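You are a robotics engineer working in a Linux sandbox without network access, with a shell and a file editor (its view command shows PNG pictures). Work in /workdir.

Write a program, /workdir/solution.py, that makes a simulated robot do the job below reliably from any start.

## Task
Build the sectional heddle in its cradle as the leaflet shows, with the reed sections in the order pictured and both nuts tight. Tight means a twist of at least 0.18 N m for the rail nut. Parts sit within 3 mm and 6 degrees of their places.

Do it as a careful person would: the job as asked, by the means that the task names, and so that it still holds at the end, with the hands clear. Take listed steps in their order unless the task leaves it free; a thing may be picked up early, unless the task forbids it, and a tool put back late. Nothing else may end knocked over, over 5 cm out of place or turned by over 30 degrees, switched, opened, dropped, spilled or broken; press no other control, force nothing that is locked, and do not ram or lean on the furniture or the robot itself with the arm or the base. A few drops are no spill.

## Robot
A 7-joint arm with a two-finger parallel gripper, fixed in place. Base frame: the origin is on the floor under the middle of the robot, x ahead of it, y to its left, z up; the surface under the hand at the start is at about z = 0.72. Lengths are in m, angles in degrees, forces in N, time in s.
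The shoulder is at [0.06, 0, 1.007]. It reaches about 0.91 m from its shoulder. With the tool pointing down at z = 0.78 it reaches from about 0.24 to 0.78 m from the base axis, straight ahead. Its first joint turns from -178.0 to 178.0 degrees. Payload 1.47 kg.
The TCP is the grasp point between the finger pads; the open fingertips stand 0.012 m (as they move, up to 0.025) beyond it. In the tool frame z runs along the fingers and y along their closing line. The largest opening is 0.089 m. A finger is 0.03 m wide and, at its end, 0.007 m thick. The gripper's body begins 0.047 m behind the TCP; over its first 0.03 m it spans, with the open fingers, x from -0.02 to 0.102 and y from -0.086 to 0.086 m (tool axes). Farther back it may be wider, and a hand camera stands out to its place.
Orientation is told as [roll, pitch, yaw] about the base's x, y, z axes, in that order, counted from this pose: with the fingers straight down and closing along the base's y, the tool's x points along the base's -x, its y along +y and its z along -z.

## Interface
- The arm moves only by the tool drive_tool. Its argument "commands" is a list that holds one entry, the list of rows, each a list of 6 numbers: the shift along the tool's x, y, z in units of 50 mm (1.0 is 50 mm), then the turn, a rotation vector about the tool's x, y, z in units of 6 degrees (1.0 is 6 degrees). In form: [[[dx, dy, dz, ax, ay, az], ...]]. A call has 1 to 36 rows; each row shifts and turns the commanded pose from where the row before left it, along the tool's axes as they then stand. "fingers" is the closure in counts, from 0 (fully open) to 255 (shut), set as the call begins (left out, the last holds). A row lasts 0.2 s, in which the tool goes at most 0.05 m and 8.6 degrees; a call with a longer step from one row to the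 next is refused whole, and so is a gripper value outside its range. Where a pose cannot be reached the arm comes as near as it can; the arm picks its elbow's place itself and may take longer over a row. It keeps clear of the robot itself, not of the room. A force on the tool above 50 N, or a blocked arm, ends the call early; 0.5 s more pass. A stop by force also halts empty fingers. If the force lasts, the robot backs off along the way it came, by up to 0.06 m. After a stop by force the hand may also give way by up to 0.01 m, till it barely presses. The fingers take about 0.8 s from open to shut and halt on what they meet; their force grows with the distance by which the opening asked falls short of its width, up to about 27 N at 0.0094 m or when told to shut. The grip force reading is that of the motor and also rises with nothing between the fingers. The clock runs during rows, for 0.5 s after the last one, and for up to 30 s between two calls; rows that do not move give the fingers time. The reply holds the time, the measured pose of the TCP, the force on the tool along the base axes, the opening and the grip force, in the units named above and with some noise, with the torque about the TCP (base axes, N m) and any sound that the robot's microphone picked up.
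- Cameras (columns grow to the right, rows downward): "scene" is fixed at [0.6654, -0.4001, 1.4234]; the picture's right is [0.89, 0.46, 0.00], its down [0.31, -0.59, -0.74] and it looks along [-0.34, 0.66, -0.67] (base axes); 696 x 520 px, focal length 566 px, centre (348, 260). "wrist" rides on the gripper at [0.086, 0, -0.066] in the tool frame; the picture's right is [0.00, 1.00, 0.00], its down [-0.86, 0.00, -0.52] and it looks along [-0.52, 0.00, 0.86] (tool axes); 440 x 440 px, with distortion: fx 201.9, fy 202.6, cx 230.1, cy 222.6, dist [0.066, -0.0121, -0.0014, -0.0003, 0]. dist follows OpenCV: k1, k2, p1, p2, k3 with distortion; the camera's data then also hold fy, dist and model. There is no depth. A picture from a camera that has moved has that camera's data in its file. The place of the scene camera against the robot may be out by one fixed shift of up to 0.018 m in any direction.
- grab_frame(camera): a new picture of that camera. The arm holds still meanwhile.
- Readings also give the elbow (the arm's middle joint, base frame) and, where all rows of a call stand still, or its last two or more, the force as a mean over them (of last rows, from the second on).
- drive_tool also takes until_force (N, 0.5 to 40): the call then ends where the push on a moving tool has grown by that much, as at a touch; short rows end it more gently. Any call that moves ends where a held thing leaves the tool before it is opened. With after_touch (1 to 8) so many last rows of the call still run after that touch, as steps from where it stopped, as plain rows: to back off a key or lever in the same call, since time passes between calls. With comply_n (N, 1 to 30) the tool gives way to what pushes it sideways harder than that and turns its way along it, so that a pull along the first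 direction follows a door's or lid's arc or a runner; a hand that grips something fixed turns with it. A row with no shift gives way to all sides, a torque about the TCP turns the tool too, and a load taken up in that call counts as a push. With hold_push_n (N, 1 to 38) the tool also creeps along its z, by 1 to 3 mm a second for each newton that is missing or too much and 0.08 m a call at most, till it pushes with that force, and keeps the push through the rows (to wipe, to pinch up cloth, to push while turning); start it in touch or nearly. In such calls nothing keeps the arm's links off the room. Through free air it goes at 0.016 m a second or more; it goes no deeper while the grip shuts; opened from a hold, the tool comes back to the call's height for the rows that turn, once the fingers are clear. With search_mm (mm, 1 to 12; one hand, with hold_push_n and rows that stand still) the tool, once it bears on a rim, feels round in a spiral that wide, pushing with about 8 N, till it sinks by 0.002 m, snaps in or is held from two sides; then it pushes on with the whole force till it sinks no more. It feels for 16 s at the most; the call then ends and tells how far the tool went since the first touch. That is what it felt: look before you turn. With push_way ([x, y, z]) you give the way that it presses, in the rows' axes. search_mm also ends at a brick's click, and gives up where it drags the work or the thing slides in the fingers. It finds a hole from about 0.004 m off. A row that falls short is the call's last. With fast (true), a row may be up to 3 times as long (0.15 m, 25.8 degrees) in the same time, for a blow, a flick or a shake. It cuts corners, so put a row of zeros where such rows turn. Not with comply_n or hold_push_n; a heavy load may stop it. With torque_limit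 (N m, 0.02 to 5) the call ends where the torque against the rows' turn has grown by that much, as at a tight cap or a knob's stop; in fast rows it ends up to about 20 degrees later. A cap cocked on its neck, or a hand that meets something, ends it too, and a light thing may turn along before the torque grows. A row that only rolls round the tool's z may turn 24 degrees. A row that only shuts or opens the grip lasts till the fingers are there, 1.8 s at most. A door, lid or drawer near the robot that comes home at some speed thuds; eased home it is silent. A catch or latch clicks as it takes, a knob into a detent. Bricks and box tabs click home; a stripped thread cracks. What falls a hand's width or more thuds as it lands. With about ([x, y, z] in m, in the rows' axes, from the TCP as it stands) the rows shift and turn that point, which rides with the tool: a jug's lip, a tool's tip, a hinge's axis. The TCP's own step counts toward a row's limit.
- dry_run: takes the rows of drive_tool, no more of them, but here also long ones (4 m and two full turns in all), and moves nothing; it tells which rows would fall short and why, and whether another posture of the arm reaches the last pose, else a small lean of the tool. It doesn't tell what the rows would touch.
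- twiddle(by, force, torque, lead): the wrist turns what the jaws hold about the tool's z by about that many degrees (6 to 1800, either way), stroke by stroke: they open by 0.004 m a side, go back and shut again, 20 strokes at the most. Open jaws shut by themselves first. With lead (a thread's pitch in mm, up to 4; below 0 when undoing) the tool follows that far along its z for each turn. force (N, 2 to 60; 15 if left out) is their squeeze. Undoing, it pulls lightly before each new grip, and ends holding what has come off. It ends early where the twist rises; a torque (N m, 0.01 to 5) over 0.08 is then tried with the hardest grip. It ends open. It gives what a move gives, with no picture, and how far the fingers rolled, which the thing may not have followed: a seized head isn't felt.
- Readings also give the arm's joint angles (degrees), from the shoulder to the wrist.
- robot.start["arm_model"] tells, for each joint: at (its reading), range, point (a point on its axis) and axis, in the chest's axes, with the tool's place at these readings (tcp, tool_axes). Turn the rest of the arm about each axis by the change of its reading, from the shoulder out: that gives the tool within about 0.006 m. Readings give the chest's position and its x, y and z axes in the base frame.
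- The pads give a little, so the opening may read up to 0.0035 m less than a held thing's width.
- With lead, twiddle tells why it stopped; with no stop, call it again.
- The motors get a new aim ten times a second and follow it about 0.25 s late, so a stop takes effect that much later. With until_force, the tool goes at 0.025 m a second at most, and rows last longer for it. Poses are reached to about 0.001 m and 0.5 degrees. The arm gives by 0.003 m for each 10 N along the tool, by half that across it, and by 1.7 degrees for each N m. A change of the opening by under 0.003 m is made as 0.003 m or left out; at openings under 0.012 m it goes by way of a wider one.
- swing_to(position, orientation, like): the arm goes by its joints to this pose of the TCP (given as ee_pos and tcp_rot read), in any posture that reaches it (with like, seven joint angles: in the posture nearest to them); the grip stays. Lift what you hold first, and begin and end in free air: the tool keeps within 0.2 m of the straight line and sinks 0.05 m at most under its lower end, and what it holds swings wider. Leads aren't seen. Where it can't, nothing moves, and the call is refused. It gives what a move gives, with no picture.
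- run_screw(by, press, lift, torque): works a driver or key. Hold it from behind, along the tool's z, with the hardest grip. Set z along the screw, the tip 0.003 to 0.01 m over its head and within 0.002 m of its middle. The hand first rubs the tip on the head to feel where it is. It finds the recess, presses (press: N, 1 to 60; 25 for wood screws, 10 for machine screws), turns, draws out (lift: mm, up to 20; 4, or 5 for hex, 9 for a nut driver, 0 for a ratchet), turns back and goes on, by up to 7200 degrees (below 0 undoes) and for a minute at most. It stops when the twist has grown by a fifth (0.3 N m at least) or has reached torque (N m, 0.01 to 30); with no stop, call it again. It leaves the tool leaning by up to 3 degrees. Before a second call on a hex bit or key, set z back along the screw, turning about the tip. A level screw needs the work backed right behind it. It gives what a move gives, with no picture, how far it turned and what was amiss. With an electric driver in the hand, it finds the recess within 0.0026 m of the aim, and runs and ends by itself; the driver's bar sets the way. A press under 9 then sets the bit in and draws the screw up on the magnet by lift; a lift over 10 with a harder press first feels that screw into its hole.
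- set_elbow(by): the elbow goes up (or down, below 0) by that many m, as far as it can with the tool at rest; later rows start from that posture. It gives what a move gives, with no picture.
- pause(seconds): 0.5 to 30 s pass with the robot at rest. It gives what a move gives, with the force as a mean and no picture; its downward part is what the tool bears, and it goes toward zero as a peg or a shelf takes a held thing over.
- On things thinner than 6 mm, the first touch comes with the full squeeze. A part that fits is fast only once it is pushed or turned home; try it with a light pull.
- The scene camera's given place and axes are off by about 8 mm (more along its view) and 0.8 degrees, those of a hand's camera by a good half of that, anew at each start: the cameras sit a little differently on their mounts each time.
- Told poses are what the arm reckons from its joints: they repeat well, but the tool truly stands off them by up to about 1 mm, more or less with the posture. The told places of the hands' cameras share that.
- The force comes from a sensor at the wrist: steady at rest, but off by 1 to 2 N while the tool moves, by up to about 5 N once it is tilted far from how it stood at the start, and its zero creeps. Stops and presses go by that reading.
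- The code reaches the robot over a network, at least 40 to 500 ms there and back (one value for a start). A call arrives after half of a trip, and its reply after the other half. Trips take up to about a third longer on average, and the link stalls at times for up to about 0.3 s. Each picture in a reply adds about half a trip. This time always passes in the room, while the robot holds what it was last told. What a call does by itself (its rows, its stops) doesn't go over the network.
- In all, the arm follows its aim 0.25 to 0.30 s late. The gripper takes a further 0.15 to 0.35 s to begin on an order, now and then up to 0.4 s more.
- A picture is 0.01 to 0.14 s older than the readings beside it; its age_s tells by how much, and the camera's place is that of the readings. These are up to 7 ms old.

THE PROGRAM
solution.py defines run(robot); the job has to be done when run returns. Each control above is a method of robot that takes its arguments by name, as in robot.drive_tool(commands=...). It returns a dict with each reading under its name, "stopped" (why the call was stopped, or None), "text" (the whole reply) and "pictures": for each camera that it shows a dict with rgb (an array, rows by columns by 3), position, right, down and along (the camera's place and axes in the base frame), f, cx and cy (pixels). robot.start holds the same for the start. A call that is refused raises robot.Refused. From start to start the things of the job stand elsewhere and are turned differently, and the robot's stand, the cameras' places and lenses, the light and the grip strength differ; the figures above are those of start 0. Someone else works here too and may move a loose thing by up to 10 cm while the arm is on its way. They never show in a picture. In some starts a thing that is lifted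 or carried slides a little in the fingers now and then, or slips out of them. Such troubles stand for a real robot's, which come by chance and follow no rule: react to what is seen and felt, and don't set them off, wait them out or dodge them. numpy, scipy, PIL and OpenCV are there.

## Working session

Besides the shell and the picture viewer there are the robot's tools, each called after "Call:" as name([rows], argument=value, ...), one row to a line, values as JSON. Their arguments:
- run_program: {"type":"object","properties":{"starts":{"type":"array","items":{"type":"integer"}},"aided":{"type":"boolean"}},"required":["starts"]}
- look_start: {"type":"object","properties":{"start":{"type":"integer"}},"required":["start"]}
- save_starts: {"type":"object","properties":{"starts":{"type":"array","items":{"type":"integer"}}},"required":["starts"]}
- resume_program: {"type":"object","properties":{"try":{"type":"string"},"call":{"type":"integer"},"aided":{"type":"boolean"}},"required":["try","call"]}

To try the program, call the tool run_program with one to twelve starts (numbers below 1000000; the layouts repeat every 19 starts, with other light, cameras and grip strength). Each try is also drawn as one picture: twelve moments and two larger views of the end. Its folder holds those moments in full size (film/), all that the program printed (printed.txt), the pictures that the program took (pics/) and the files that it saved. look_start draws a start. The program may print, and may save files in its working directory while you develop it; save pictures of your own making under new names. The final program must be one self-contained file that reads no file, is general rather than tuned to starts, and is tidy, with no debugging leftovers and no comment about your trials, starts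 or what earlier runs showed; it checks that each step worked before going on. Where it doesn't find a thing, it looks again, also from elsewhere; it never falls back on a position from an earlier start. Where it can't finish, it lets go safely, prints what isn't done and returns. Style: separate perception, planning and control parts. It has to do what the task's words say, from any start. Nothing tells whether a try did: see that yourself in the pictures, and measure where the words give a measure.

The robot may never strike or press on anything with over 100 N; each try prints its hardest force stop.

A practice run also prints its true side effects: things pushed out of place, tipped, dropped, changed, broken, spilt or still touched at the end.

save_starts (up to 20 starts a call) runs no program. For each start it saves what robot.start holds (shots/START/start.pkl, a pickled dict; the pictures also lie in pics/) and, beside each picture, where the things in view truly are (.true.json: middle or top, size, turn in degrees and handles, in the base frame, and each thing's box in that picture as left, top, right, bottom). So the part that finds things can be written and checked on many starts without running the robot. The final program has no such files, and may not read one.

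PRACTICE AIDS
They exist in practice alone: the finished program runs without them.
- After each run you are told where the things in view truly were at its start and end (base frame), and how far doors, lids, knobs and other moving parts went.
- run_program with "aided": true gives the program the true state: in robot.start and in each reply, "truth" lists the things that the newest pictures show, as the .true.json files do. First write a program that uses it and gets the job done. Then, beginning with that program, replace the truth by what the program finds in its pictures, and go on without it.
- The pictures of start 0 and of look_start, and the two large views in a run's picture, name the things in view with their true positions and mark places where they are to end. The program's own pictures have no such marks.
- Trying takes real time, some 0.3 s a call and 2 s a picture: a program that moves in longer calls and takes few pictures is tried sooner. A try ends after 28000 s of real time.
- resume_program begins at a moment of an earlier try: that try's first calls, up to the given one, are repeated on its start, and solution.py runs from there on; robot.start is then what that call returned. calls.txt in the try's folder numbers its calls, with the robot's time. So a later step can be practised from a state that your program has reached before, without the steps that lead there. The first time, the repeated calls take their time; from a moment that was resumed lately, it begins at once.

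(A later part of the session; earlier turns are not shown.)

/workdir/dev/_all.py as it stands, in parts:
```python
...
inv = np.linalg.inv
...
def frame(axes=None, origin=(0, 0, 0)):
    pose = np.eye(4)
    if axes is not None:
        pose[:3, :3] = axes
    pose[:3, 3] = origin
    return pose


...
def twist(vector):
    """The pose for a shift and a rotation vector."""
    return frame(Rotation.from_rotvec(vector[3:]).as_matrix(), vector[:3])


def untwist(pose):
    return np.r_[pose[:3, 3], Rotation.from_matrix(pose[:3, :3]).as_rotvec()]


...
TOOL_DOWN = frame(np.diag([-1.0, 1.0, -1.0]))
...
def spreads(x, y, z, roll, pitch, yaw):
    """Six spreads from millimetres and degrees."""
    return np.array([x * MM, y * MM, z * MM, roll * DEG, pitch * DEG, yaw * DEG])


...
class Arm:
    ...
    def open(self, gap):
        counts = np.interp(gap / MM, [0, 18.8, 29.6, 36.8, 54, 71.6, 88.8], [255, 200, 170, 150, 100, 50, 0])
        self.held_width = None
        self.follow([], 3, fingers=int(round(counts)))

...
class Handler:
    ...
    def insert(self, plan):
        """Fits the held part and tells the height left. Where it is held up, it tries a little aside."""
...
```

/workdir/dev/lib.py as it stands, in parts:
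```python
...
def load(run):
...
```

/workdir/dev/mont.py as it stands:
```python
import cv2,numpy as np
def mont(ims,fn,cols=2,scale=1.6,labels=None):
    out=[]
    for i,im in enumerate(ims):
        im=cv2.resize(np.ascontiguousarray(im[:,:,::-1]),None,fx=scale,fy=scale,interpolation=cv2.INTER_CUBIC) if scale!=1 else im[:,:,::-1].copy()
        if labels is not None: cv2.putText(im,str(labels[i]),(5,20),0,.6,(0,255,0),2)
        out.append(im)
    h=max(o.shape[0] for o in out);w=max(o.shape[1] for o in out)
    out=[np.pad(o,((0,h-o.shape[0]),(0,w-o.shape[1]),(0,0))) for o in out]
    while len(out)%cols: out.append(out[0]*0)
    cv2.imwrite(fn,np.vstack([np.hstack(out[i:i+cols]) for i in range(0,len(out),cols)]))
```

```bash
cd /workdir && cat src/g_job.py; cat dev/build.py dev/ed.py dev/short.sh dev/x_*.py
```

```text
# ======================================================================================
# The job
# ======================================================================================

SURVEYS, MISSES, STEPS = 16, 7, 50


class Builder:
    def __init__(self, robot):
        self.arm = Arm(robot)
        self.bench = self.planner = self.handler = None

    def find_cradle(self):
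        """Spots the cradle from the room's camera, or else from the hand at several bearings."""
        arm = self.arm
        cradle = spot_cradle(View(arm.robot.start["pictures"]["scene"], arm.room_camera, arm.gap, arm.pose))
        for bearing in 50, 0, -50, -100, 100:
            if cradle is None:
                arm.swing(lookout_pose(bearing * DEG))
                cradle = next((x for x in map(spot_cradle, (arm.look_from_room(), arm.look())) if x is not None), None)
        if cradle is None:
            raise Setback("the cradle is not in sight")
        self.bench = Bench(cradle)
        self.planner = Planner(arm.kinematics, self.bench)
        self.handler = Handler(arm, self.bench, self.planner)

    def survey(self, variant):
        """Looks the table over, from other places for each variant, and takes stock. A part that several
        searches do not find may lie under another one, so the work then goes on as far as it can."""
        if not self.bench or not self.bench.shaped(CRADLE):
            self.find_cradle()
        poses = survey_poses(self.bench.origin, variant)
        self.arm.swing(poses[0])
        self.bench.take_stock(self.handler.tour(poses))
        print("survey", len(REC.log), untwist(self.arm.hand_camera.error) / U)  # DEV
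        print([(part.name, *(untwist(inv(self.bench.origin) @ part.pose) / U)[[0, 1, 2]].round().astype(int).tolist(), round(float(getattr(part, "share", 0)), 2), *np.round(part.tint if part.shape is REED else []).astype(int).tolist()) for part in self.bench.parts])  # DEV
        missing = self.bench.missing()
        if 0 < self.bench.misses < 4 or {"cradle", "leaflet"} & set(missing):
            raise Setback("not found: " + ", ".join(missing))

    def carry_out(self, plan):
        print("   grip", plan.part.name, round(heading(inv(self.bench.origin) @ plan.part.pose @ plan.grip.tool) / DEG), round(heading(plan.turned @ plan.grip.tool) / DEG), round(plan.grip.tilt / DEG), plan.grip.tool[:3, 3] / MM, "to", untwist(inv(self.bench.origin) @ plan.seat.pose) / U)  # DEV
        if plan.seat.guided and plan.part.shape is GROOVED_RAIL:
            self.handler.size_up(plan)
        self.handler.pick(plan.part, plan.grip)
        self.handler.place(plan)
        if plan.seat.guided and plan.grip in STRAIGHT_NUT_GRIPS:
            self.handler.screw(plan.part, plan.seat, plan.grip)
        self.handler.withdraw(plan.part, plan.grip)

    def stage_nuts(self):
        """Moves nuts that could not be gripped straight at the end to where they can."""
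        for nut in self.bench.loose("nut"):
            plan = self.planner.awkward(nut) and self.planner.relocation(nut, self.arm.aim)
            if plan:
                print("relocating", len(REC.log), plan.seat.on_base[:2, 3])  # DEV
                self.carry_out(plan)

    def fill(self, seat):
        """Takes one step toward filling the seat. A part that has fallen is seen to before its twin."""
        self.stage_nuts()
        print(seat.name, self.arm.reply["time"], len(REC.log))  # DEV
        for part in sorted(self.bench.loose(seat.name), key=lambda part: (part.standing, distance(part.pose, seat.pose))):
            print("fallen", untwist(inv(self.bench.origin) @ part.pose) / U) if not part.standing else None  # DEV
            step = self.planner.next_step(part, seat, self.arm.aim)
            if isinstance(step, Drag):
                print("drag", step.way @ self.bench.origin[:3, :3] / MM)  # DEV
                self.handler.drag(step)
                raise Setback(f"the {part.name} had to be dragged clear")
            if isinstance(step, Fork):
                self.handler.tip(step)
                raise Setback(f"the {part.name} had to be stood up")
            if step:
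                return self.carry_out(step)
        raise Setback(f"no way was found to bring the {seat.name} to its place")

    def tighten(self, nut, seat):
        """Finishes a nut that is on its stud already."""
        grip = next(self.planner.usable(STRAIGHT_NUT_GRIPS, nut.pose, self.planner.terrain(nut)), [None])[0]
        if not grip:
            raise Setback("no way was found to grip the nut on its stud")
        self.handler.reach(nut, grip)
        self.handler.screw(nut, seat, grip)
        self.handler.withdraw(nut, grip)

    def undone(self):
        """The empty seats in the leaflet's order, then those with a slack nut; each with what sits there."""
        pairs = [(seat, self.bench.occupant(seat)) for seat in self.bench.seats()]
        return ([(seat, part) for seat, part in pairs if not part]
                + [(seat, part) for seat, part in pairs if part and part.shape is NUT and not part.tight])

    def inspect(self):
        """The names of the heddle's parts that a last look does not bear out."""
        views = self.handler.tour(inspection_poses(self.bench.origin))
        self.arm.rise(80 * MM)
        return [seat.name for seat in self.bench.seats() if not self.bench.bears_out(seat, views)]

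    def build(self):
        """Works through the seats step by step. The table is surveyed at first and after each setback."""
        surveys, informed = 0, False
        for _ in range(STEPS):
            try:
                if not informed:
                    surveys += 1
                    self.survey(surveys - 1)
                    informed = True
                if not self.undone():
                    doubts = ", ".join(self.inspect())
                    print(f"Fitted, but not borne out at the end: {doubts}." if doubts else "The heddle is built and tight.")
                    return
                seat, part = self.undone()[0]
                self.tighten(part, seat) if part else self.fill(seat)
            except Setback as setback:
                print(f"Setback: {setback}.")
                print(len(REC.log))  # DEV
                informed = False
                if self.handler:
                    self.handler.let_go()
                if surveys == SURVEYS or (self.bench and self.bench.misses == MISSES):
                    break
        names = [seat.name for seat, _ in self.undone()] if self.bench and self.bench.seats() else ["everything"]
        print("Not done:", ", ".join(names) or "the last check")


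def run(robot):
    Builder(robot).build()
import sys,glob
src=''.join(open(f).read() for f in sorted(glob.glob('/workdir/src/*.py')))
if not sys.argv[1:]: src=''.join(l for l in src.splitlines(True) if not l.rstrip().endswith('# DEV'))
src=src.rstrip()+'\n'
for extra in sys.argv[1:]:
    src+='\n\n'+open(f'/workdir/dev/x_{extra}.py').read()
compile(src,'s','exec')
open('/workdir/solution.py','w').write(src)
print(len(src.splitlines()),'lines')
def sub(f,a,b,n=1):
    f='/workdir/src/'+{'a':'a_head','b':'b_models','c':'c_vision','d':'d_scene','e':'e_plan','f':'f_control','g':'g_job'}[f]+'.py'
    s=open(f).read(); assert s.count(a)>=1,(f,a); open(f,'w').write(s.replace(a,b) if n==0 else s.replace(a,b,n))
def between(f,a,b,new):
    f='/workdir/src/'+{'a':'a_head','b':'b_models','c':'c_vision','d':'d_scene','e':'e_plan','f':'f_control','g':'g_job'}[f]+'.py'
    s=open(f).read(); i=s.index(a); j=s.index(b,i) if b else len(s); open(f,'w').write(s[:i]+new+s[j:])
#!/bin/bash
# short.sh RUN pattern nlines [extra exclude]
f=/workdir/runs/$1/out.txt; n=$(grep -n -- "$2" $f | head -1 | cut -d: -f1)
sed -n "$n,\$p" $f | sed 's/drive_tool stopped: stopped in row/T/; s/the force on the tool changed by as much as was asked; the commanded pose now lies on the row.s line, as far along as the tool got//' | grep -v "confirm studded rail 0.0\|elbow\|confirm \(cradle\|rack\|red\)\|hold.*\]  \[${4}" | python3 -c "
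import sys,re
for l in sys.stdin:
    l=l.rstrip()
    if l.startswith('[('): l='stock '+' '.join('%s%s'%(a,b.replace(' ','')) for a,b in re.findall(r'\(.(${5:-nut})., ([^)]*)\)',l))
    print(l[:150])" | head -$3
RAIL_ONLY=False
def run(robot):
    b=Builder(robot);b.find_cradle()
    try: b.survey(0)
    except Setback as e: print(e)
    h,arm=b.handler,b.arm;o=b.bench.origin
    part=[p for p in b.bench.loose() if not p.standing][0]
    def tell(tag):
        r=robot.grab_frame(camera='wrist')
        print(tag,[(t['name'],(moved(inv(o),t['centre'])/MM).round(),t['yaw'],t['tilt']) for t in r.get('truth',[]) if t['tilt']>0 or 'rail' in t['name'] and 'nut' not in t['name'] or 'cradle' in t['name']])
    print(untwist(inv(o)@part.pose)/U)
    c=moved(inv(o),part.centre)
    arm.open(0)
    for du,dv,dyaw,force in (0,-22,0,4),(-40,0,0,4),(0,0,15,4),(30,0,0,8),(0,0,-15,8),(-20,0,0,2):
        tip=shift(z=fingertip(0))
        tgt=lambda z,c=c,yaw=0:hand_pose(o@shift(c[0],c[1],z)@tip,np.pi+yaw)
        h.travel(tgt(.04));arm.move(tgt(.03),rest=2);tell('before')
        arm.feel([tgt(0)],force,rest=2);print('touch at',(moved(inv(o)@arm.pose,[0,0,fingertip(0)])/MM),arm.reply['wrist_force'])
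        end=o@shift(du*MM,dv*MM)@inv(o)@arm.aim@turn('z',-dyaw*DEG)
        arm.follow(line(arm.aim,end,.004,dyaw*DEG) if not dyaw else [arm.aim@turn('z',-dyaw*DEG*k/8) for k in range(1,9)],hold_push_n=force)
        print('end',(moved(inv(o)@arm.pose,[0,0,fingertip(0)])/MM),arm.reply['wrist_force'],arm.reply['stopped'])
        arm.aim=arm.pose;arm.rise(.03,2);tell(str((du,dv,dyaw,force)))
        c=c+(du*MM,dv*MM,0)
import pickle as _pk2
def run(robot):
    rng=np.random.default_rng(int(abs(sum(robot.start['ee_pos']))*1e4))
    b=Builder(robot);b.find_cradle();b.survey(0);h=b.handler;arm=b.arm;cases=[]
    def drop(seat):
        for part in sorted(b.bench.loose(seat.name),key=lambda p:distance(p.pose,seat.pose)):
            plan=b.planner.fitting(part,seat,arm.aim)
            if plan: break
        else: return
        try:
            h.pick(part,plan.grip)
            target=plan.tool_at(plan.aside@shift(z=seat.guided+14*MM))
            cloud=np.vstack([hand_cloud(round(arm.gap+MM,3)),moved(part.pose,part.shape.cloud)+(0,0,5*MM)])
            path=b.planner.terrain().route(arm.aim,target,.025,arm.spin_to(target),cloud)
            k=int(rng.uniform(.05,.8)*len(path));arm.follow(path[:k]);arm.held_width=None
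            at=path[min(k+2,len(path)-1)]@part.pose
            arm.follow(path[k:k+5],2,fingers=int(np.interp(plan.grip.width/MM+5,[0,18.8,29.6,36.8],[255,200,170,150])))
        except Setback: at=arm.aim@part.pose if part.held else part.pose
        b.bench.parts.remove(part);h.hold=None;arm.held_width=None;arm.rise(max(0,.92-arm.aim[2,3]))
        arm.open(.06)
        a=len(REC.log);h.tour(survey_poses(b.bench.origin,len(cases)+1))
        cases.append(dict(name=part.name,at=at,first=a,last=len(REC.log),error=arm.hand_camera.error,origin=b.bench.origin,parts=[(p.name,p.pose,p.tint) for p in b.bench.parts]))
        _pk2.dump(cases,open('cases.pkl','wb'))
    if RAIL_ONLY: return drop(b.bench.seats()[0])
    b.fill(b.bench.seats()[0])
    chosen=set(rng.choice(6,3,replace=False)+1)
    for i in range(1,11):
        seat=b.bench.seats()[i]
        if i in chosen or i in(7,10) or (i==9 and rng.random()<.5): drop(seat)
        elif i<7:
            try: b.fill(seat)
            except Setback: h.let_go()
_undone=Builder.undone
def _u(self):
    u=_undone(self)
    if not hasattr(self,'n0'): self.n0=len(u)
    return [] if len(u)<self.n0 and all(p.standing for p in self.bench.loose()) else u
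Builder.undone=_u
Builder.inspect=lambda self:[]
SURVEYS=6
RAIL_ONLY=True
import pickle as _pk, time as _time, traceback as _tb, resource as _rs
np.set_printoptions(precision=2,suppress=True,linewidth=220)
CALLS=1300
class _Rec:
    def __init__(s,robot):
        s._r=robot; s.start=robot.start; s.Refused=robot.Refused; s.log=[]; s.f=open('log.stream','wb'); s.put(('start',{},robot.start))
    def put(s,x): s.log.append(0); _pk.dump(x,s.f); s.f.flush()
    def __getattr__(s,name):
        f=getattr(s._r,name)
        def call(**k):
            if len(s.log)>CALLS: raise RuntimeError('call cap')
            try: r=f(**k)
            except s.Refused as e:
                s.put((name,k,str(e))); print('   REFUSED',name,e); raise
            s.put((name,k,r))
            if r.get('stopped'): print('   [%d] %s stopped: %s F=%s'%(len(s.log)-1,name,r['stopped'],r.get('wrist_force')))
            return r
        return call
_run=run
def run(robot):
    rec=_Rec(robot); globals()['REC']=rec
    t=_time.process_time()
    import contextlib
    with open('out.txt','w',buffering=1) as out:
        try:
            with contextlib.redirect_stdout(out): _run(rec)
        except Exception: print(_tb.format_exc()[-600:]); out.write(_tb.format_exc())
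    print(' | '.join(l[:70].strip() for l in open('out.txt') if l.startswith(('Setback','The hed','Not done','Fitted'))))
    print('cpu %.0f'%(_time.process_time()-t),'calls',len(rec.log),'peak MB',_rs.getrusage(0).ru_maxrss//1024)
_MODEL={'at': [75.61, 0.76, 1.64, 106.72, -0.03, 72.56, -102.82], 'range': [[-175.0, 175.0], [-116.0, 118.0], [-175.0, 175.0], [-3.0, 181.0], [-175.0, 175.0], [-95.0, 178.0], [-175.0, 175.0]], 'point': [[0.06, 0.0, 0.0], [0.06, 0.0, 0.0], [0.061, 0.0038, 0.293], [0.0725, 0.055, 0.2923], [0.1498, 0.3963, 0.2634], [0.1498, 0.3963, 0.2634], [0.1665, 0.4704, 0.1663]], 'axis': [[0.0, 0.0, 1.0], [-0.9686, 0.2485, 0.0], [0.0033, 0.0128, 0.9999], [-0.9754, 0.2207, 0.0004], [0.2104, 0.9304, -0.3003], [-0.9754, 0.2205, -0.0002], [0.0, -0.0006, -1.0]], 'slides': [False, False, False, False, False, False, False], 'tcp': [0.1665, 0.4703, 0.0165], 'tool_axes': [[-1.0, -0.0015, 0.0], [-0.0015, 1.0, -0.0006], [0.0, -0.0006, -1.0]]}
_run0=run
class _Res:
    def __init__(s,robot):
        s._r=robot;s.Refused=robot.Refused
        s.start=dict(robot.pause(seconds=0.5));s.start['arm_model']=_MODEL;s.start['pictures']=robot.grab_frame(camera='scene')['pictures']
    def __getattr__(s,n): return getattr(s._r,n)
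def run(robot): _run0(_Res(robot))
_search=Bench.search
def _s(self,shapes,views):
    first=not self.parts
    _search(self,shapes,views)
    if first and self.shaped(CRADLE):
        c=self.shaped(CRADLE)[0];c.pose=facing_robot(c.pose);self.origin=c.pose
        T=[t for n,k,r in REC.log if isinstance(r,dict) for t in r.get('truth',[])]
        for i in range(12):
            s=self.seats()[i];m=moved(s.pose,s.shape.middle)
            if any(s.name in t['name'] and norm(np.array(t['centre'])-m)<.004 for t in T):
                p=Part(s.name,s.shape,s.pose);p.tint=np.array(TINTS[s.name],float);p.tight=True;self.parts.append(p);print('seeded',s.name)
Bench.search=_s
def run(robot):
    arm=Arm(robot)
    v=View(robot.start['pictures']['scene'],arm.room_camera,arm.gap,arm.pose)
    cradle=spot_cradle(v)
    P=[arm.kinematics.drawn_in(p) for p in survey_poses(cradle)]
    arm.move(shift(z=1.1-arm.aim[2,3])@arm.aim)
    arm.swing(arm.kinematics.drawn_in(shift(z=1.08-P[0][2,3])@P[0]))
    print(arm.reply['joint angles'],arm.reply['time'])
    for p in P:
        arm.move(p,rest=5); v=arm.look()
        print(np.round(untwist(inv(p)@arm.pose)/spreads(1,1,1,1,1,1),2),np.round(untwist(inv(p)@v.tool)/spreads(1,1,1,1,1,1),2),arm.reply['joint angles'],arm.reply['time'])
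    arm.look_from_room()
def run(robot):
    def yaw():
        r=robot.grab_frame(camera='wrist');t=[x for x in r.get('truth',[]) if 'nut' in x['name'] and x['centre'][2]>.8]
        return [x['yaw'] for x in t]
    robot.drive_tool(commands=[[[0,0,0,0,0,-3]]*10])
    print(yaw())
    def stroke(step,n,lim):
        a=robot.drive_tool(commands=[[[0]*6]*5],fingers=255)
        o={'torque_limit':lim} if lim else {}
        r=robot.drive_tool(commands=[[[0,0,0,0,0,step/6]]*n],**o)
        d=(a['tcp_rot'][2]-r['tcp_rot'][2]+180)%360-180
        robot.drive_tool(commands=[[[0]*6]*3],fingers=150)
        k=int(abs(d)/20)+1
        robot.drive_tool(commands=[[[0,0,0,0,0,-d/6/k]]*k])
        print(step,n,lim,'turned %.1f'%d,'tz',a['ft_torque'][2],r['ft_torque'][2],a['grip_force'],(r['stopped'] or '')[:30],yaw(),r['ee_pos'])
    stroke(6,12,.1)
    for l in (.06,.08,.1,.12,.14,.16,.17,.18,.19,.2,.21,.22): stroke(2,30,l)
    for l in (.16,.18,.2,.22,.24): stroke(8,10,l)
    for l in (.18,.2,.22,.24): stroke(20,5,l)
    for f,t in (60,.2),(60,.26),(15,.2),(15,.26),(60,.26):
        r=robot.twiddle(by=200,force=f,torque=t,lead=1);print(f,t,r['fingers rolled'],r['strokes'],yaw(),r['ee_pos'])
```

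```bash
cd /workdir && ls runs | grep 037; ls runs/037_start68; cat runs/037_start68/printed.txt | cut -c1-600; grep -n "Setback" runs/037_*/out.txt; cat dev/t_log.py
```

```text
037_start58
037_start67
037_start68
037_start79
037_start80
037_start81
calls.txt
film
film.png
log.pkl
out.txt
pics
printed.txt
solution.py
Setback: the arm falls short of its aim. | The heddle is built and tight.
cpu 53 calls 504 peak MB 220
runs/037_start58/out.txt:13:Setback: the part is not in the fingers.
runs/037_start58/out.txt:36:Setback: not found: studded rail.
runs/037_start58/out.txt:58:Setback: not found: studded rail.
runs/037_start58/out.txt:82:Setback: not found: studded rail.
runs/037_start58/out.txt:109:Setback: the part is not in the fingers.
runs/037_start58/out.txt:132:Setback: not found: studded rail.
runs/037_start58/out.txt:155:Setback: not found: studded rail.
runs/037_start58/out.txt:194:Setback: the arm falls short of its aim.
runs/037_start58/out.txt:226:Setback: the part is not in the fingers.
runs/037_start58/out.txt:265:Setback: the arm falls short of its aim.
runs/037_start58/out.txt:288:Setback: not found: blue reed.
runs/037_start58/out.txt:311:Setback: not found: blue reed.
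runs/037_start58/out.txt:332:Setback: not found: blue reed.
runs/037_start58/out.txt:372:Setback: the arm falls short of its aim.
runs/037_start58/out.txt:397:Setback: not found: blue reed.
runs/037_start58/out.txt:420:Setback: not found: blue reed.
runs/037_start67/out.txt:184:Setback: the part is not in the fingers.
runs/037_start67/out.txt:199:Setback: not found: post.
runs/037_start67/out.txt:332:Setback: the arm falls short of its aim.
runs/037_start68/out.txt:320:Setback: the arm falls short of its aim.
runs/037_start81/out.txt:12:Setback: the part is not in the fingers.
runs/037_start81/out.txt:272:Setback: the nut had to be dragged clear.
import pickle,sys,numpy as np
L=pickle.load(open(f'/workdir/runs/{sys.argv[1]}/log.pkl','rb'))
for i in range(int(sys.argv[2]),min(len(L),int(sys.argv[3])+1)):
    n,k,r=L[i]
    if n=='grab_frame': continue
    if isinstance(r,str): print(i,n,r,np.round(k.get('commands',[[0]])[0][:2],2).tolist());continue
    print(i,n,len(k['commands'][0]) if 'commands' in k else '',{a:b for a,b in k.items() if a!='commands'},r['ee_pos'],r['tcp_rot'],r['joint angles'],r['finger_gap'],(r['stopped'] or '')[:30], *([r['text'][:int(sys.argv[4])]] if sys.argv[4:] else []))
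```

```bash
cd /workdir && grep -h " rim " runs/037_*/out.txt | head -100
```

```text
   rim [-0.01 -0.01  0.  ] [ 0.3  0.  -1.6]
   rim [ 0.02 -0.01  0.  ] [ 0.1 -0.2 -1.6]
   rim [ 0.01  0.03 -0.  ] [ 0.   0.  -1.5]
   rim [ 0.    0.01 -0.  ] [ 0.1  0.1 -1.5]
   rim [-0.01  0.   -0.  ] [ 0.3  0.  -1.6]
   rim [-0.   -0.01 -0.  ] [-0.5  0.2 -0.1]
   rim [-0.01  0.03  0.  ] [-0.4  0.  -0.2]
   rim [-0.01  0.02 -0.01] [-0.3  0.1 -0.2]
   rim [-0.01  0.02  0.01] [-0.4  0.  -0.2]
   rim [ 0.01  0.01 -0.01] [-0.3  0.2 -0.4]
   rim [ 0.02 -0.05 -0.01] [ 0.1 -0.5 -2. ]
   rim [-0.01 -0.04 -0.01] [ 0.2 -0.3 -1.9]
   rim [-0.03  0.06  0.01] [-0.6  0.4 -1.4]
   rim [-0.03  0.04 -0.  ] [-0.3  0.5 -1.9]
   rim [-0.01  0.01 -0.  ] [ 0.   0.1 -1.9]
   rim [ 0.01  0.05 -0.  ] [ 0.1 -0.1 -1. ]
   rim [-0.02  0.02  0.  ] [-0.2 -0.1 -1.1]
   rim [-0.02  0.04 -0.04] [-0.1 -0.1 -1.2]
   rim [-0.04  0.04 -0.03] [-0.1 -0.2 -1. ]
   rim [-0.    0.03 -0.01] [ 0.  -0.1 -1.1]
   rim [ 0.05 -0.   -0.  ] [-0.2  0.4 -2.3]
   rim [ 0.02 -0.03 -0.01] [ 0.   0.2 -2.7]
   rim [ 0.04 -0.02  0.  ] [-0.2  0.3 -2.4]
   rim [ 0.02  0.04 -0.01] [ 0.   0.6 -2.2]
   rim [ 0.05 -0.01 -0.01] [-0.3  0.4 -2. ]
   rim [0.05 0.03 0.  ] [-0.3  0.6 -0.9]
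   rim [ 0.02  0.04 -0.  ] [-0.5  0.7 -1. ]
   rim [0.03 0.02 0.  ] [-0.5  0.8 -1.3]
   rim [-0.01  0.05 -0.  ] [-0.7  0.6 -1.3]
   rim [-0.01  0.01 -0.01] [-0.7  0.8 -1. ]
   rim [-0.   -0.01 -0.  ] [-0.2  0.2 -2. ]
   rim [ 0.01 -0.01 -0.  ] [-0.2  0.1 -2.1]
   rim [ 0.02 -0.01 -0.  ] [-0.3  0.  -2. ]
   rim [-0.01 -0.03 -0.02] [ 0.   0.2 -1.9]
   rim [ 0.01 -0.01 -0.  ] [-0.2  0.1 -2.1]
   rim [-0.02  0.02 -0.  ] [-0.1  0.2 -1.2]
   rim [ 0.02  0.02 -0.01] [ 0.1  0.4 -1.2]
   rim [ 0.01  0.01 -0.03] [-0.2  0.2 -1.3]
   rim [ 0.02  0.02 -0.03] [-0.1  0.1 -1.1]
   rim [-0.03  0.04 -0.03] [-0.2 -0.1 -1.1]
   rim [-0.01  0.01  0.01] [-0.1  0.  -1.4]
   rim [ 0.01  0.   -0.  ] [ 0.   0.1 -1.4]
   rim [0.   0.03 0.01] [ 0.   0.  -1.5]
   rim [0.01 0.04 0.01] [ 0.1  0.  -1.4]
   rim [-0.04  0.01  0.  ] [-0.2 -0.1 -1.6]
   rim [-0.01 -0.01  0.01] [-0.3  0.  -1. ]
   rim [-0.01 -0.02  0.  ] [-0.4  0.1 -0.9]
   rim [-0.01  0.01 -0.01] [-0.4 -0.1 -0.9]
   rim [-0.02 -0.04 -0.01] [-0.6  0.  -1. ]
   rim [-0.02 -0.02 -0.01] [-0.5  0.  -1. ]
```

```bash
cd /workdir && sed -n 305,325p runs/037_start68/out.txt | cut -c1-200; n=$(sed -n 321p runs/037_start68/out.txt); python3 dev/t_log.py 037_start68 $((n-12)) $((n+1)); echo; sed -n 186,196p runs/037_start58/out.txt | cut -c1-200;  n=$(sed -n 195p runs/037_start58/out.txt); python3 dev/t_log.py 037_start58 $((n-8)) $((n+1))
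```

```text
   hold [1.5 0.  0. ]  [-0.07  0.71  0.84] [ 0.23 -0.22  0.02  0.13  0.02  0.01]
   left [ 0.01  0.63  5.83  0.07  0.36 -0.17] [0.2, -0.3, 1.6] [0.05, -0.03, -0.01]
   [334] drive_tool stopped: stopped in row 3: the force on the tool changed by as much as was asked; the commanded pose now lies on the row's line, as far along as the tool got F=[-0.1, -0.1, 0.7]
   hold [1.5 0.  0. ]  [-0.09  0.7   0.81] [ 0.4  -0.23  0.03  0.1   0.01  0.  ]
   left [ 0.11  0.86  5.6   0.1   0.26 -0.12] [-0.1, -0.1, 0.7] [0.08, -0.09, 0.01]
   twiddle 1120.0 7
   confirm nut 0.46 [-0.3   1.13  0.69 -0.01  0.01 -0.  ] 
   confirm nut 0.86 [-0.29  1.61  1.51 -0.05 -0.07  0.  ] wide
   nut at [-0.29  1.61  3.01 -0.05 -0.07  0.  ] [ -0.11  -0.87   1.23  -2.95   0.15 139.73]
   twiddle 890.0 6
   confirm nut 0.81 [-0.48  1.32 -1.55 -0.02 -0.08  0.  ] 
   nut at [-0.48  1.32 -0.05 -0.02 -0.08  0.  ] [  0.15   0.74   1.99  -1.11   0.81 149.14]
   [348] drive_tool stopped: stopped in row 8: the torque grew by the amount asked; the commanded pose is now the measured one F=[0.5, 0.1, 0.1]
nut 852.8 392
   grip nut 60 0 0 [ 0.    0.   27.42] to [153.9   -1.68 134.34   0.03   0.02  -0.08]
Setback: the arm falls short of its aim.
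394
   elbow [51.4, 18.5, 40.9, 104.8, -13.7, 61.6, 52.6] [0.1141, 0.1231, 1.2721] [0.0794, 0.5361, 0.9301]
   elbow [74.1, 14.9, 15.2, 105.1, -4.5, 60.5, 46.2] [0.081, 0.1231, 1.2769] [0.0792, 0.5362, 0.9294] 921.0
   confirm cradle 0.68 [-0.13 -0.21  0.   -0.    0.03 -0.02] 
   confirm rack 0.86 [-0.1  -0.1  -0.   -0.04 -0.01 -0.03] 
382 drive_tool 8 {} [0.1662, 0.5528, 0.8819] [0.5, 0.1, -39.0] [44.5, 27.9, 40.5, 101.7, -21.3, 57.8, -47.9] 0.0379 
383 drive_tool 5 {'fingers': 255} [0.1663, 0.5529, 0.882] [0.5, 0.1, -39.0] [44.5, 27.9, 40.5, 101.7, -21.2, 57.8, -47.9] 0.0259 
384 drive_tool 36 {'torque_limit': 0.23} [0.1659, 0.5529, 0.8819] [0.1, 0.3, -148.9] [59.9, 23.9, 22.2, 101.9, -11.0, 56.2, 55.4] 0.0259 
385 drive_tool 3 {'fingers': 147} [0.1667, 0.5524, 0.8828] [0.1, 0.3, -148.9] [59.8, 23.7, 22.2, 101.9, -10.9, 56.3, 55.2] 0.0379 
386 drive_tool 8 {} [0.1666, 0.5525, 0.8824] [0.3, -0.1, -38.6] [44.5, 27.9, 40.5, 101.5, -21.3, 58.1, -48.3] 0.0379 
387 drive_tool 5 {'fingers': 255} [0.1666, 0.5525, 0.8825] [0.3, -0.1, -38.6] [44.5, 27.9, 40.6, 101.5, -21.2, 58.2, -48.3] 0.0259 
388 drive_tool 36 {'torque_limit': 0.23} [0.1661, 0.5533, 0.882] [0.0, 0.2, -148.5] [59.8, 23.9, 22.3, 101.8, -10.9, 56.2, 54.9] 0.0257 
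389 drive_tool 3 {'fingers': 147} [0.1671, 0.5525, 0.8821] [0.0, 0.2, -149.0] [59.8, 23.8, 22.2, 101.9, -10.8, 56.2, 55.2] 0.0379 
390 drive_tool 3 {'fingers': 141} [0.1671, 0.5525, 0.882] [0.0, 0.2, -149.0] [59.8, 23.9, 22.2, 101.9, -10.8, 56.2, 55.2] 0.0379 
391 drive_tool 10 {} [0.1662, 0.5526, 0.927] [0.0, 0.2, -149.0] [59.4, 20.9, 23.0, 98.3, -9.2, 62.5, 54.3] 0.0379 
392 drive_tool 3 {'fingers': 141} [0.1662, 0.5526, 0.927] [0.0, 0.2, -149.0] [59.4, 20.9, 23.0, 98.3, -9.2, 62.5, 54.3] 0.0379 
393 drive_tool 25 {} [0.4979, 0.1232, 0.7942] [0.3, 0.0, -166.3] [19.8, 13.8, -3.9, 131.7, 1.2, 34.5, 1.3] 0.0379 
394 drive_tool 3 {'fingers': 147} [0.4979, 0.1232, 0.7942] [0.3, 0.0, -166.3] [19.8, 13.8, -3.9, 131.7, 1.2, 34.5, 1.3] 0.0379 
395 drive_tool 11 {} [0.4981, 0.1229, 0.9097] [0.3, 0.1, -166.3] [19.6, 1.0, -3.9, 125.7, -0.3, 53.2, 2.3] 0.0379 

   miss [ 0.85 -2.37  0.54  0.25  0.24 -0.17]
   hold [-0.75 -0.75  0.  ]  [-0.07  0.68  0.76] [ 0.04 -0.12 -0.   -0.08 -0.02  0.03]
   confirm studded rail 0.15 [ 0.07  0.38  0.01 -0.   -0.    0.  ] 
   confirm studded rail 0.16 [-0.08  0.5   0.01  0.   -0.01  0.26] wide
   miss [ 0.35  0.1   0.81  0.26  0.23 -0.17]
   hold [-0.75 -0.75  0.  ]  [-0.07  0.6   0.69] [ 0.07 -0.23 -0.   -0.1  -0.01 -0.  ]
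   confirm studded rail 0.17 [ 0.    0.25  0.01 -0.    0.   -0.02] 
   confirm studded rail 0.17 [-0.05  0.39  0.01  0.   -0.02  0.93] wide
Setback: the arm falls short of its aim.
273
   [274] drive_tool stopped: stopped in row 8: the force on the tool changed by as much as was asked; the commanded pose now lies on the row's line, as far along as the tool got F=[1.8, 1.3, 0.5]
265 drive_tool 17 {} [0.4649, 0.4014, 0.9817] [-1.0, 0.2, -45.3] [48.2, 20.0, -4.4, 88.4, 1.8, 72.7, -91.1] 0.0081 
267 drive_tool 3 {} [0.4664, 0.4041, 0.9819] [-1.0, 0.2, -45.3] [48.2, 20.6, -4.3, 87.6, 1.8, 72.9, -91.1] 0.0081 
269 drive_tool 24 {'until_force': 5} [0.4645, 0.4023, 0.8715] [-1.3, -0.2, -45.3] [49.5, 25.5, -5.3, 98.9, 2.5, 57.0, -91.4] 0.0081 
271 drive_tool 1 {} [0.465, 0.4026, 0.8702] [-1.7, 0.0, -44.8] [49.2, 26.1, -5.1, 98.1, 2.6, 57.6, -92.1] 0.0081 
272 drive_tool 6 {} [0.4662, 0.4036, 0.8701] [-1.5, 0.1, -44.7] [49.1, 26.3, -5.0, 97.9, 2.7, 57.5, -92.2] 0.0081 
273 drive_tool 24 {} [0.4711, 0.198, 0.8558] [-0.1, 0.6, -45.2] [34.7, 6.7, -9.3, 128.7, 2.3, 45.0, -111.0] 0.0081 
274 drive_tool 36 {'until_force': 5} [0.4714, 0.1973, 0.8291] [0.5, 0.5, -45.1] [34.1, 9.4, -8.8, 130.6, 3.2, 39.9, -111.8] 0.0081 stopped in row 8: the force on
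```

View /workdir/runs/037_start68/film.png

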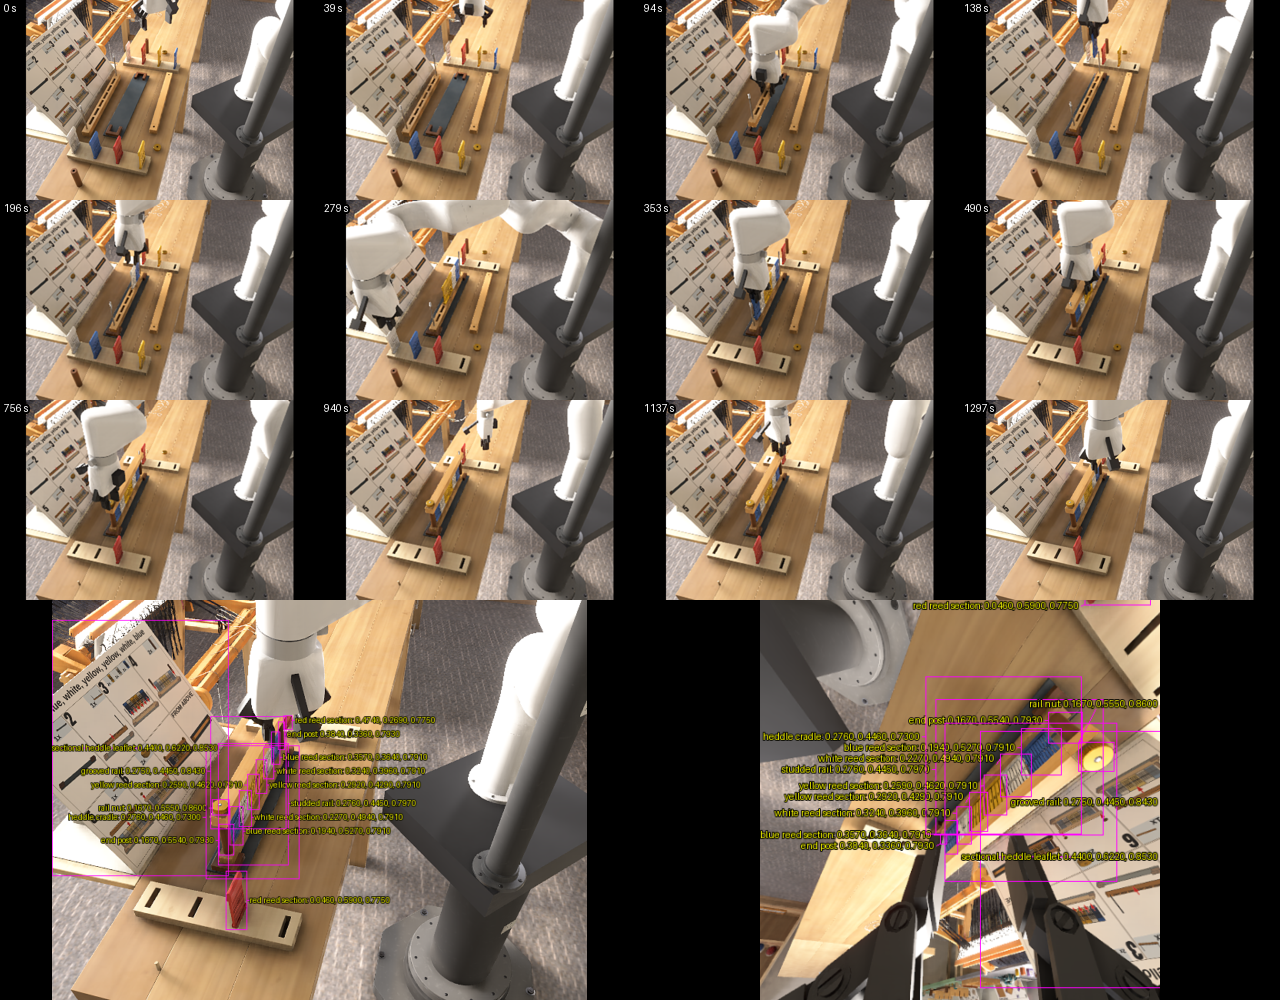

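```bash
cd /workdir && cat dev/lib.py | head -60; cat dev/t_pics.py; cat > dev/t_drift.py <<'E'
import sys,pickle,numpy as np
sys.path.insert(0,'/workdir/dev')
from lib import *
np.set_printoptions(precision=2,suppress=True,linewidth=200)
L=pickle.load(open(f'/workdir/runs/{sys.argv[1]}/log.pkl','rb'))
def pose(r): return frame(Rotation.from_euler("xyz", r["tcp_rot"], degrees=True).as_matrix()@TOOL_DOWN[:3,:3], r["ee_pos"])
aim=None
for i in range(int(sys.argv[2]),int(sys.argv[3])+1):
    n,k,r=L[i]
    if n=='drive_tool' and aim is not None:
        for row in k['commands'][0]: aim=aim@twist(np.array(row)*spreads(50,50,50,6,6,6))
        print(i,len(k['commands'][0]),[a for a in k if a!='commands'],untwist(inv(aim)@pose(r))/U,(r['stopped'] or '')[:20])
        if r['stopped']: aim=pose(r)
    elif 'ee_pos' in r: aim=pose(r); print(i,n)
E
python3 dev/t_drift.py 037_start68 340 395; python3 dev/t_pics.py 037_start68 495 504
```

```text
import sys,glob,pickle,json,os,time
sys.path.insert(0,'/workdir/dev')
from mont import mont
exec(compile(''.join(open(f).read() for f in sorted(glob.glob('/workdir/src/*.py'))),'/workdir/dev/_all.py','exec'))
open('/workdir/dev/_all.py','w').write(''.join(open(f).read() for f in sorted(glob.glob('/workdir/src/*.py'))))
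np.set_printoptions(precision=2,suppress=True,linewidth=200)
def draw(view,parts,s=2,allparts=None,crop=None):
    im=cv2.resize(view.rgb,None,fx=s,fy=s,interpolation=cv2.INTER_CUBIC)
    for p in parts:
        for o in outlines(p,[view],allparts or parts):
            px,n,_=o.drawn();off,c=o.measure(1.)
            for q,f,k,w in zip(px,off,c,o.weights):
                col=(0,255,0) if abs(f)<.5 and k>2 else (0,200,255) if abs(f)<1 and k>2 else (255,0,255)
                cv2.circle(im,tuple(((q+.5)*s-.5).round().astype(int).tolist()),1 if s>2 else 0,col,-1)
    if crop is not None: im=im[crop[1]*s:crop[3]*s,crop[0]*s:crop[2]*s]
    return im
def pv(T): 
    v=untwist(T);return np.r_[v[:3]*1000,v[3:]/DEG]
def truth(start):
    L=[]
    for c in ['scene','wrist']:
        L+=[((t['name'],tuple(t['centre'])),t) for t in json.load(open(f'/workdir/shots/{start}/pics/000_{c}.true.json'))['things']]
    return list(dict(L).values())
class Fake: pass
def load(run):
    L=pickle.load(open(f'/workdir/runs/{run}/log.pkl','rb'));r=Fake();r.start=L[0][2];arm=Arm(r);V={}
    for i,(n,k,rep) in enumerate(L):
        if isinstance(rep,str): continue
        if n=='grab_frame':
            c=k['camera'];V[i]=View(rep['pictures'][c],arm.hand_camera if c=='wrist' else arm.room_camera,arm.gap,arm.pose)
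        elif 'ee_pos' in rep: arm.reply=rep
    return arm,L,V
import pickle,sys,numpy as np,cv2
L=pickle.load(open(f'/workdir/runs/{sys.argv[1]}/log.pkl','rb'))
ims=[]
for i in range(int(sys.argv[2]),int(sys.argv[3])+1):
    n,k,r=L[i]
    if n=='grab_frame' and 'wrist' in r['pictures']:
        im=np.array(r['pictures']['wrist']['rgb'],np.uint8)[...,::-1].copy();cv2.putText(im,str(i),(5,20),0,.7,(0,0,255),2);ims.append(im)
ims=ims[::1+(len(ims)-1)//8]
while len(ims)>4 and len(ims)%4: ims.append(ims[0]*0)
cv2.imwrite('/workdir/v/v.png',np.vstack([np.hstack(ims[k:k+4]) for k in range(0,len(ims),4)]))
341 drive_tool
342 13 [] [-0.28 -0.01  0.5   0.04  0.07 -0.1 ] 
343 5 ['fingers'] [-0.21  0.07  0.4   0.14  0.07  0.  ] 
344 14 ['torque_limit'] [ 0.35 -0.27  0.5   0.32 -0.02 -0.1 ] 
345 3 ['fingers'] [-0.18 -0.09  0.4   0.32 -0.02 -0.  ] 
346 8 [] [ 0.19  0.23  0.1  -0.16  0.18 -0.1 ] 
347 5 ['fingers'] [ 0.25  0.31  0.   -0.16  0.18 -0.1 ] 
348 14 ['torque_limit'] [  0.09   0.63   0.3   -0.08   0.14 -56.7 ] stopped in row 8: th
349 3 ['fingers'] [-0.01 -0.3   0.1   0.    0.   -0.2 ] 
350 5 [] [ 0.1  -0.2  -0.1  -0.02  0.16 -0.1 ] 
351 5 ['fingers'] [ 0.16 -0.11 -0.3  -0.02  0.16  0.  ] 
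352 36 ['torque_limit'] [-0.52 -0.84  0.1  -0.04 -0.08 -0.2 ] 
353 3 ['fingers'] [-0.03  0.22  0.2  -0.04 -0.08 -0.2 ] 
354 8 [] [ 0.81 -0.27 -0.1   0.08  0.24 -0.2 ] 
355 5 ['fingers'] [ 0.87 -0.19 -0.3   0.08  0.24 -0.1 ] 
356 36 ['torque_limit'] [-0.84 -0.74  0.3   0.25 -0.18 -0.4 ] 
357 3 ['fingers'] [-0.36 -0.57 -0.3  -0.16  0.12  0.1 ] 
358 8 [] [ 1.   -0.02 -0.   -0.02 -0.05 -0.2 ] 
359 5 ['fingers'] [ 1.   -0.02 -0.1  -0.02 -0.05 -0.1 ] 
360 36 ['torque_limit'] [-0.59 -0.95  0.3  -0.05  0.12 -0.2 ] 
361 3 ['fingers'] [-0.11  0.17  0.2   0.04  0.12  0.3 ] 
362 8 [] [ 0.34  0.11 -0.3  -0.02 -0.06  0.4 ] 
363 5 ['fingers'] [ 0.47  0.27 -0.6  -0.02  0.04  0.4 ] 
364 36 ['torque_limit'] [-0.97 -0.72 -0.2   0.25  0.02 -0.1 ] 
365 3 ['fingers'] [-0.15 -0.33 -0.    0.24  0.02  0.4 ] 
366 8 [] [ 0.58 -0.07 -0.3  -0.02 -0.16  0.4 ] 
367 5 ['fingers'] [ 0.64  0.01 -0.5  -0.12 -0.06  0.4 ] 
368 36 ['torque_limit'] [-0.47 -0.76 -0.1   0.25  0.12  0.2 ] 
369 3 ['fingers'] [-0.07 -0.28 -0.    0.24  0.12  0.7 ] 
370 8 [] [ 0.2   0.09  0.3  -0.12  0.04  0.7 ] 
371 5 ['fingers'] [ 0.26  0.17  0.   -0.22  0.04  0.7 ] 
372 36 ['torque_limit'] [-0.72 -0.92  0.4   0.05  0.02  0.4 ] 
373 3 ['fingers'] [-0.47  0.18  0.4   0.04  0.02  0.9 ] 
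374 8 [] [ 0.27 -0.46 -0.   -0.12  0.04  0.6 ] 
375 5 ['fingers'] [ 0.3  -0.1  -0.2  -0.12  0.04  0.7 ] 
376 36 ['torque_limit'] [-0.83 -0.76  0.3   0.15  0.02  0.6 ] 
377 3 ['fingers'] [-0.6   0.21 -0.1   0.14  0.02  1.1 ] 
378 8 [] [ 0.84  0.11 -0.2  -0.12  0.14  0.9 ] 
379 5 ['fingers'] [ 0.9   0.19 -0.4  -0.12  0.24  0.9 ] 
380 36 ['torque_limit'] [-0.63 -0.87 -0.1   0.04  0.02  0.9 ] 
381 3 ['fingers'] [-0.32 -0.44 -0.    0.04  0.02  0.9 ] 
382 8 [] [ 0.64  0.01  0.3  -0.22  0.14  1.3 ] 
383 5 ['fingers'] [ 0.62  0.15  0.2  -0.22  0.14  1.3 ] 
384 36 ['torque_limit'] [-0.41 -0.85  0.3  -0.16  0.02  1.2 ] 
385 3 ['fingers'] [ 0.   -0.   -0.6  -0.16  0.02  1.2 ] 
386 8 [] [ 0.14  0.02 -0.2  -0.02 -0.06  1.1 ] 
387 5 ['fingers'] [ 0.14  0.02 -0.3  -0.02 -0.06  1.1 ] 
388 36 ['torque_limit'] [-0.02 -1.08  0.2  -0.05 -0.08  1.  ] 
389 3 ['fingers'] [ 0.39  0.13  0.1  -0.06 -0.08  1.5 ] 
390 3 ['fingers'] [ 0.39  0.13  0.2  -0.06 -0.08  1.5 ] 
391 10 [] [-0.32 -0.44  0.2  -0.06 -0.08  1.5 ] 
392 3 ['fingers'] [-0.32 -0.44  0.2  -0.06 -0.08  1.5 ] 
393 25 [] [-12.22   5.01  -0.05  -0.21  -0.04   1.24] 
394 3 ['fingers'] [-12.22   5.01  -0.05  -0.21  -0.04   1.24] 
395 11 [] [-12.03   4.93  -0.35  -0.21   0.06   1.25] Traceback (most recent call last):
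  File "/workdir/dev/t_pics.py", line 5, in <module>
    n,k,r=L[i]
          ~^^^
IndexError: list index out of range
```

```bash
cd /workdir && python3 dev/t_pics.py 037_start68 490 503; for r in runs/03[567]_*; do echo $r $(grep -h "confirm \(studded\|grooved\) rail\|confirm cradle" $r/out.txt | grep -v wide | awk '{v=($2=="cradle")?$3:$4; if (v<0.42 && v>0) printf "%s:%s ", substr($2,1,1), v}'); done | cut -c1-260
```

```text
runs/035_start58
runs/035_start59
runs/035_start62
runs/035_start63
runs/035_start65
runs/035_start67
runs/035_start68
runs/035_start69
runs/035_start70
runs/035_start72
runs/035_start73
runs/035_start75 s:0.15 g:0.34 g:0.3 g:0.37 g:0.31
runs/036_start58
runs/036_start62
runs/036_start67
runs/036_start68
runs/036_start75
runs/036_start76
runs/036_start77
runs/036_start78
runs/037_start58 s:0.21 s:0.15 s:0.17 s:0.13 s:0.15 s:0.18 s:0.17 s:0.16 s:0.19
runs/037_start67
runs/037_start68
runs/037_start79
runs/037_start80
runs/037_start81grep: runs/035_start58/out.txt: No such file or directory
grep: runs/035_start62/out.txt: No such file or directory
grep: runs/035_start67/out.txt: No such file or directory
```

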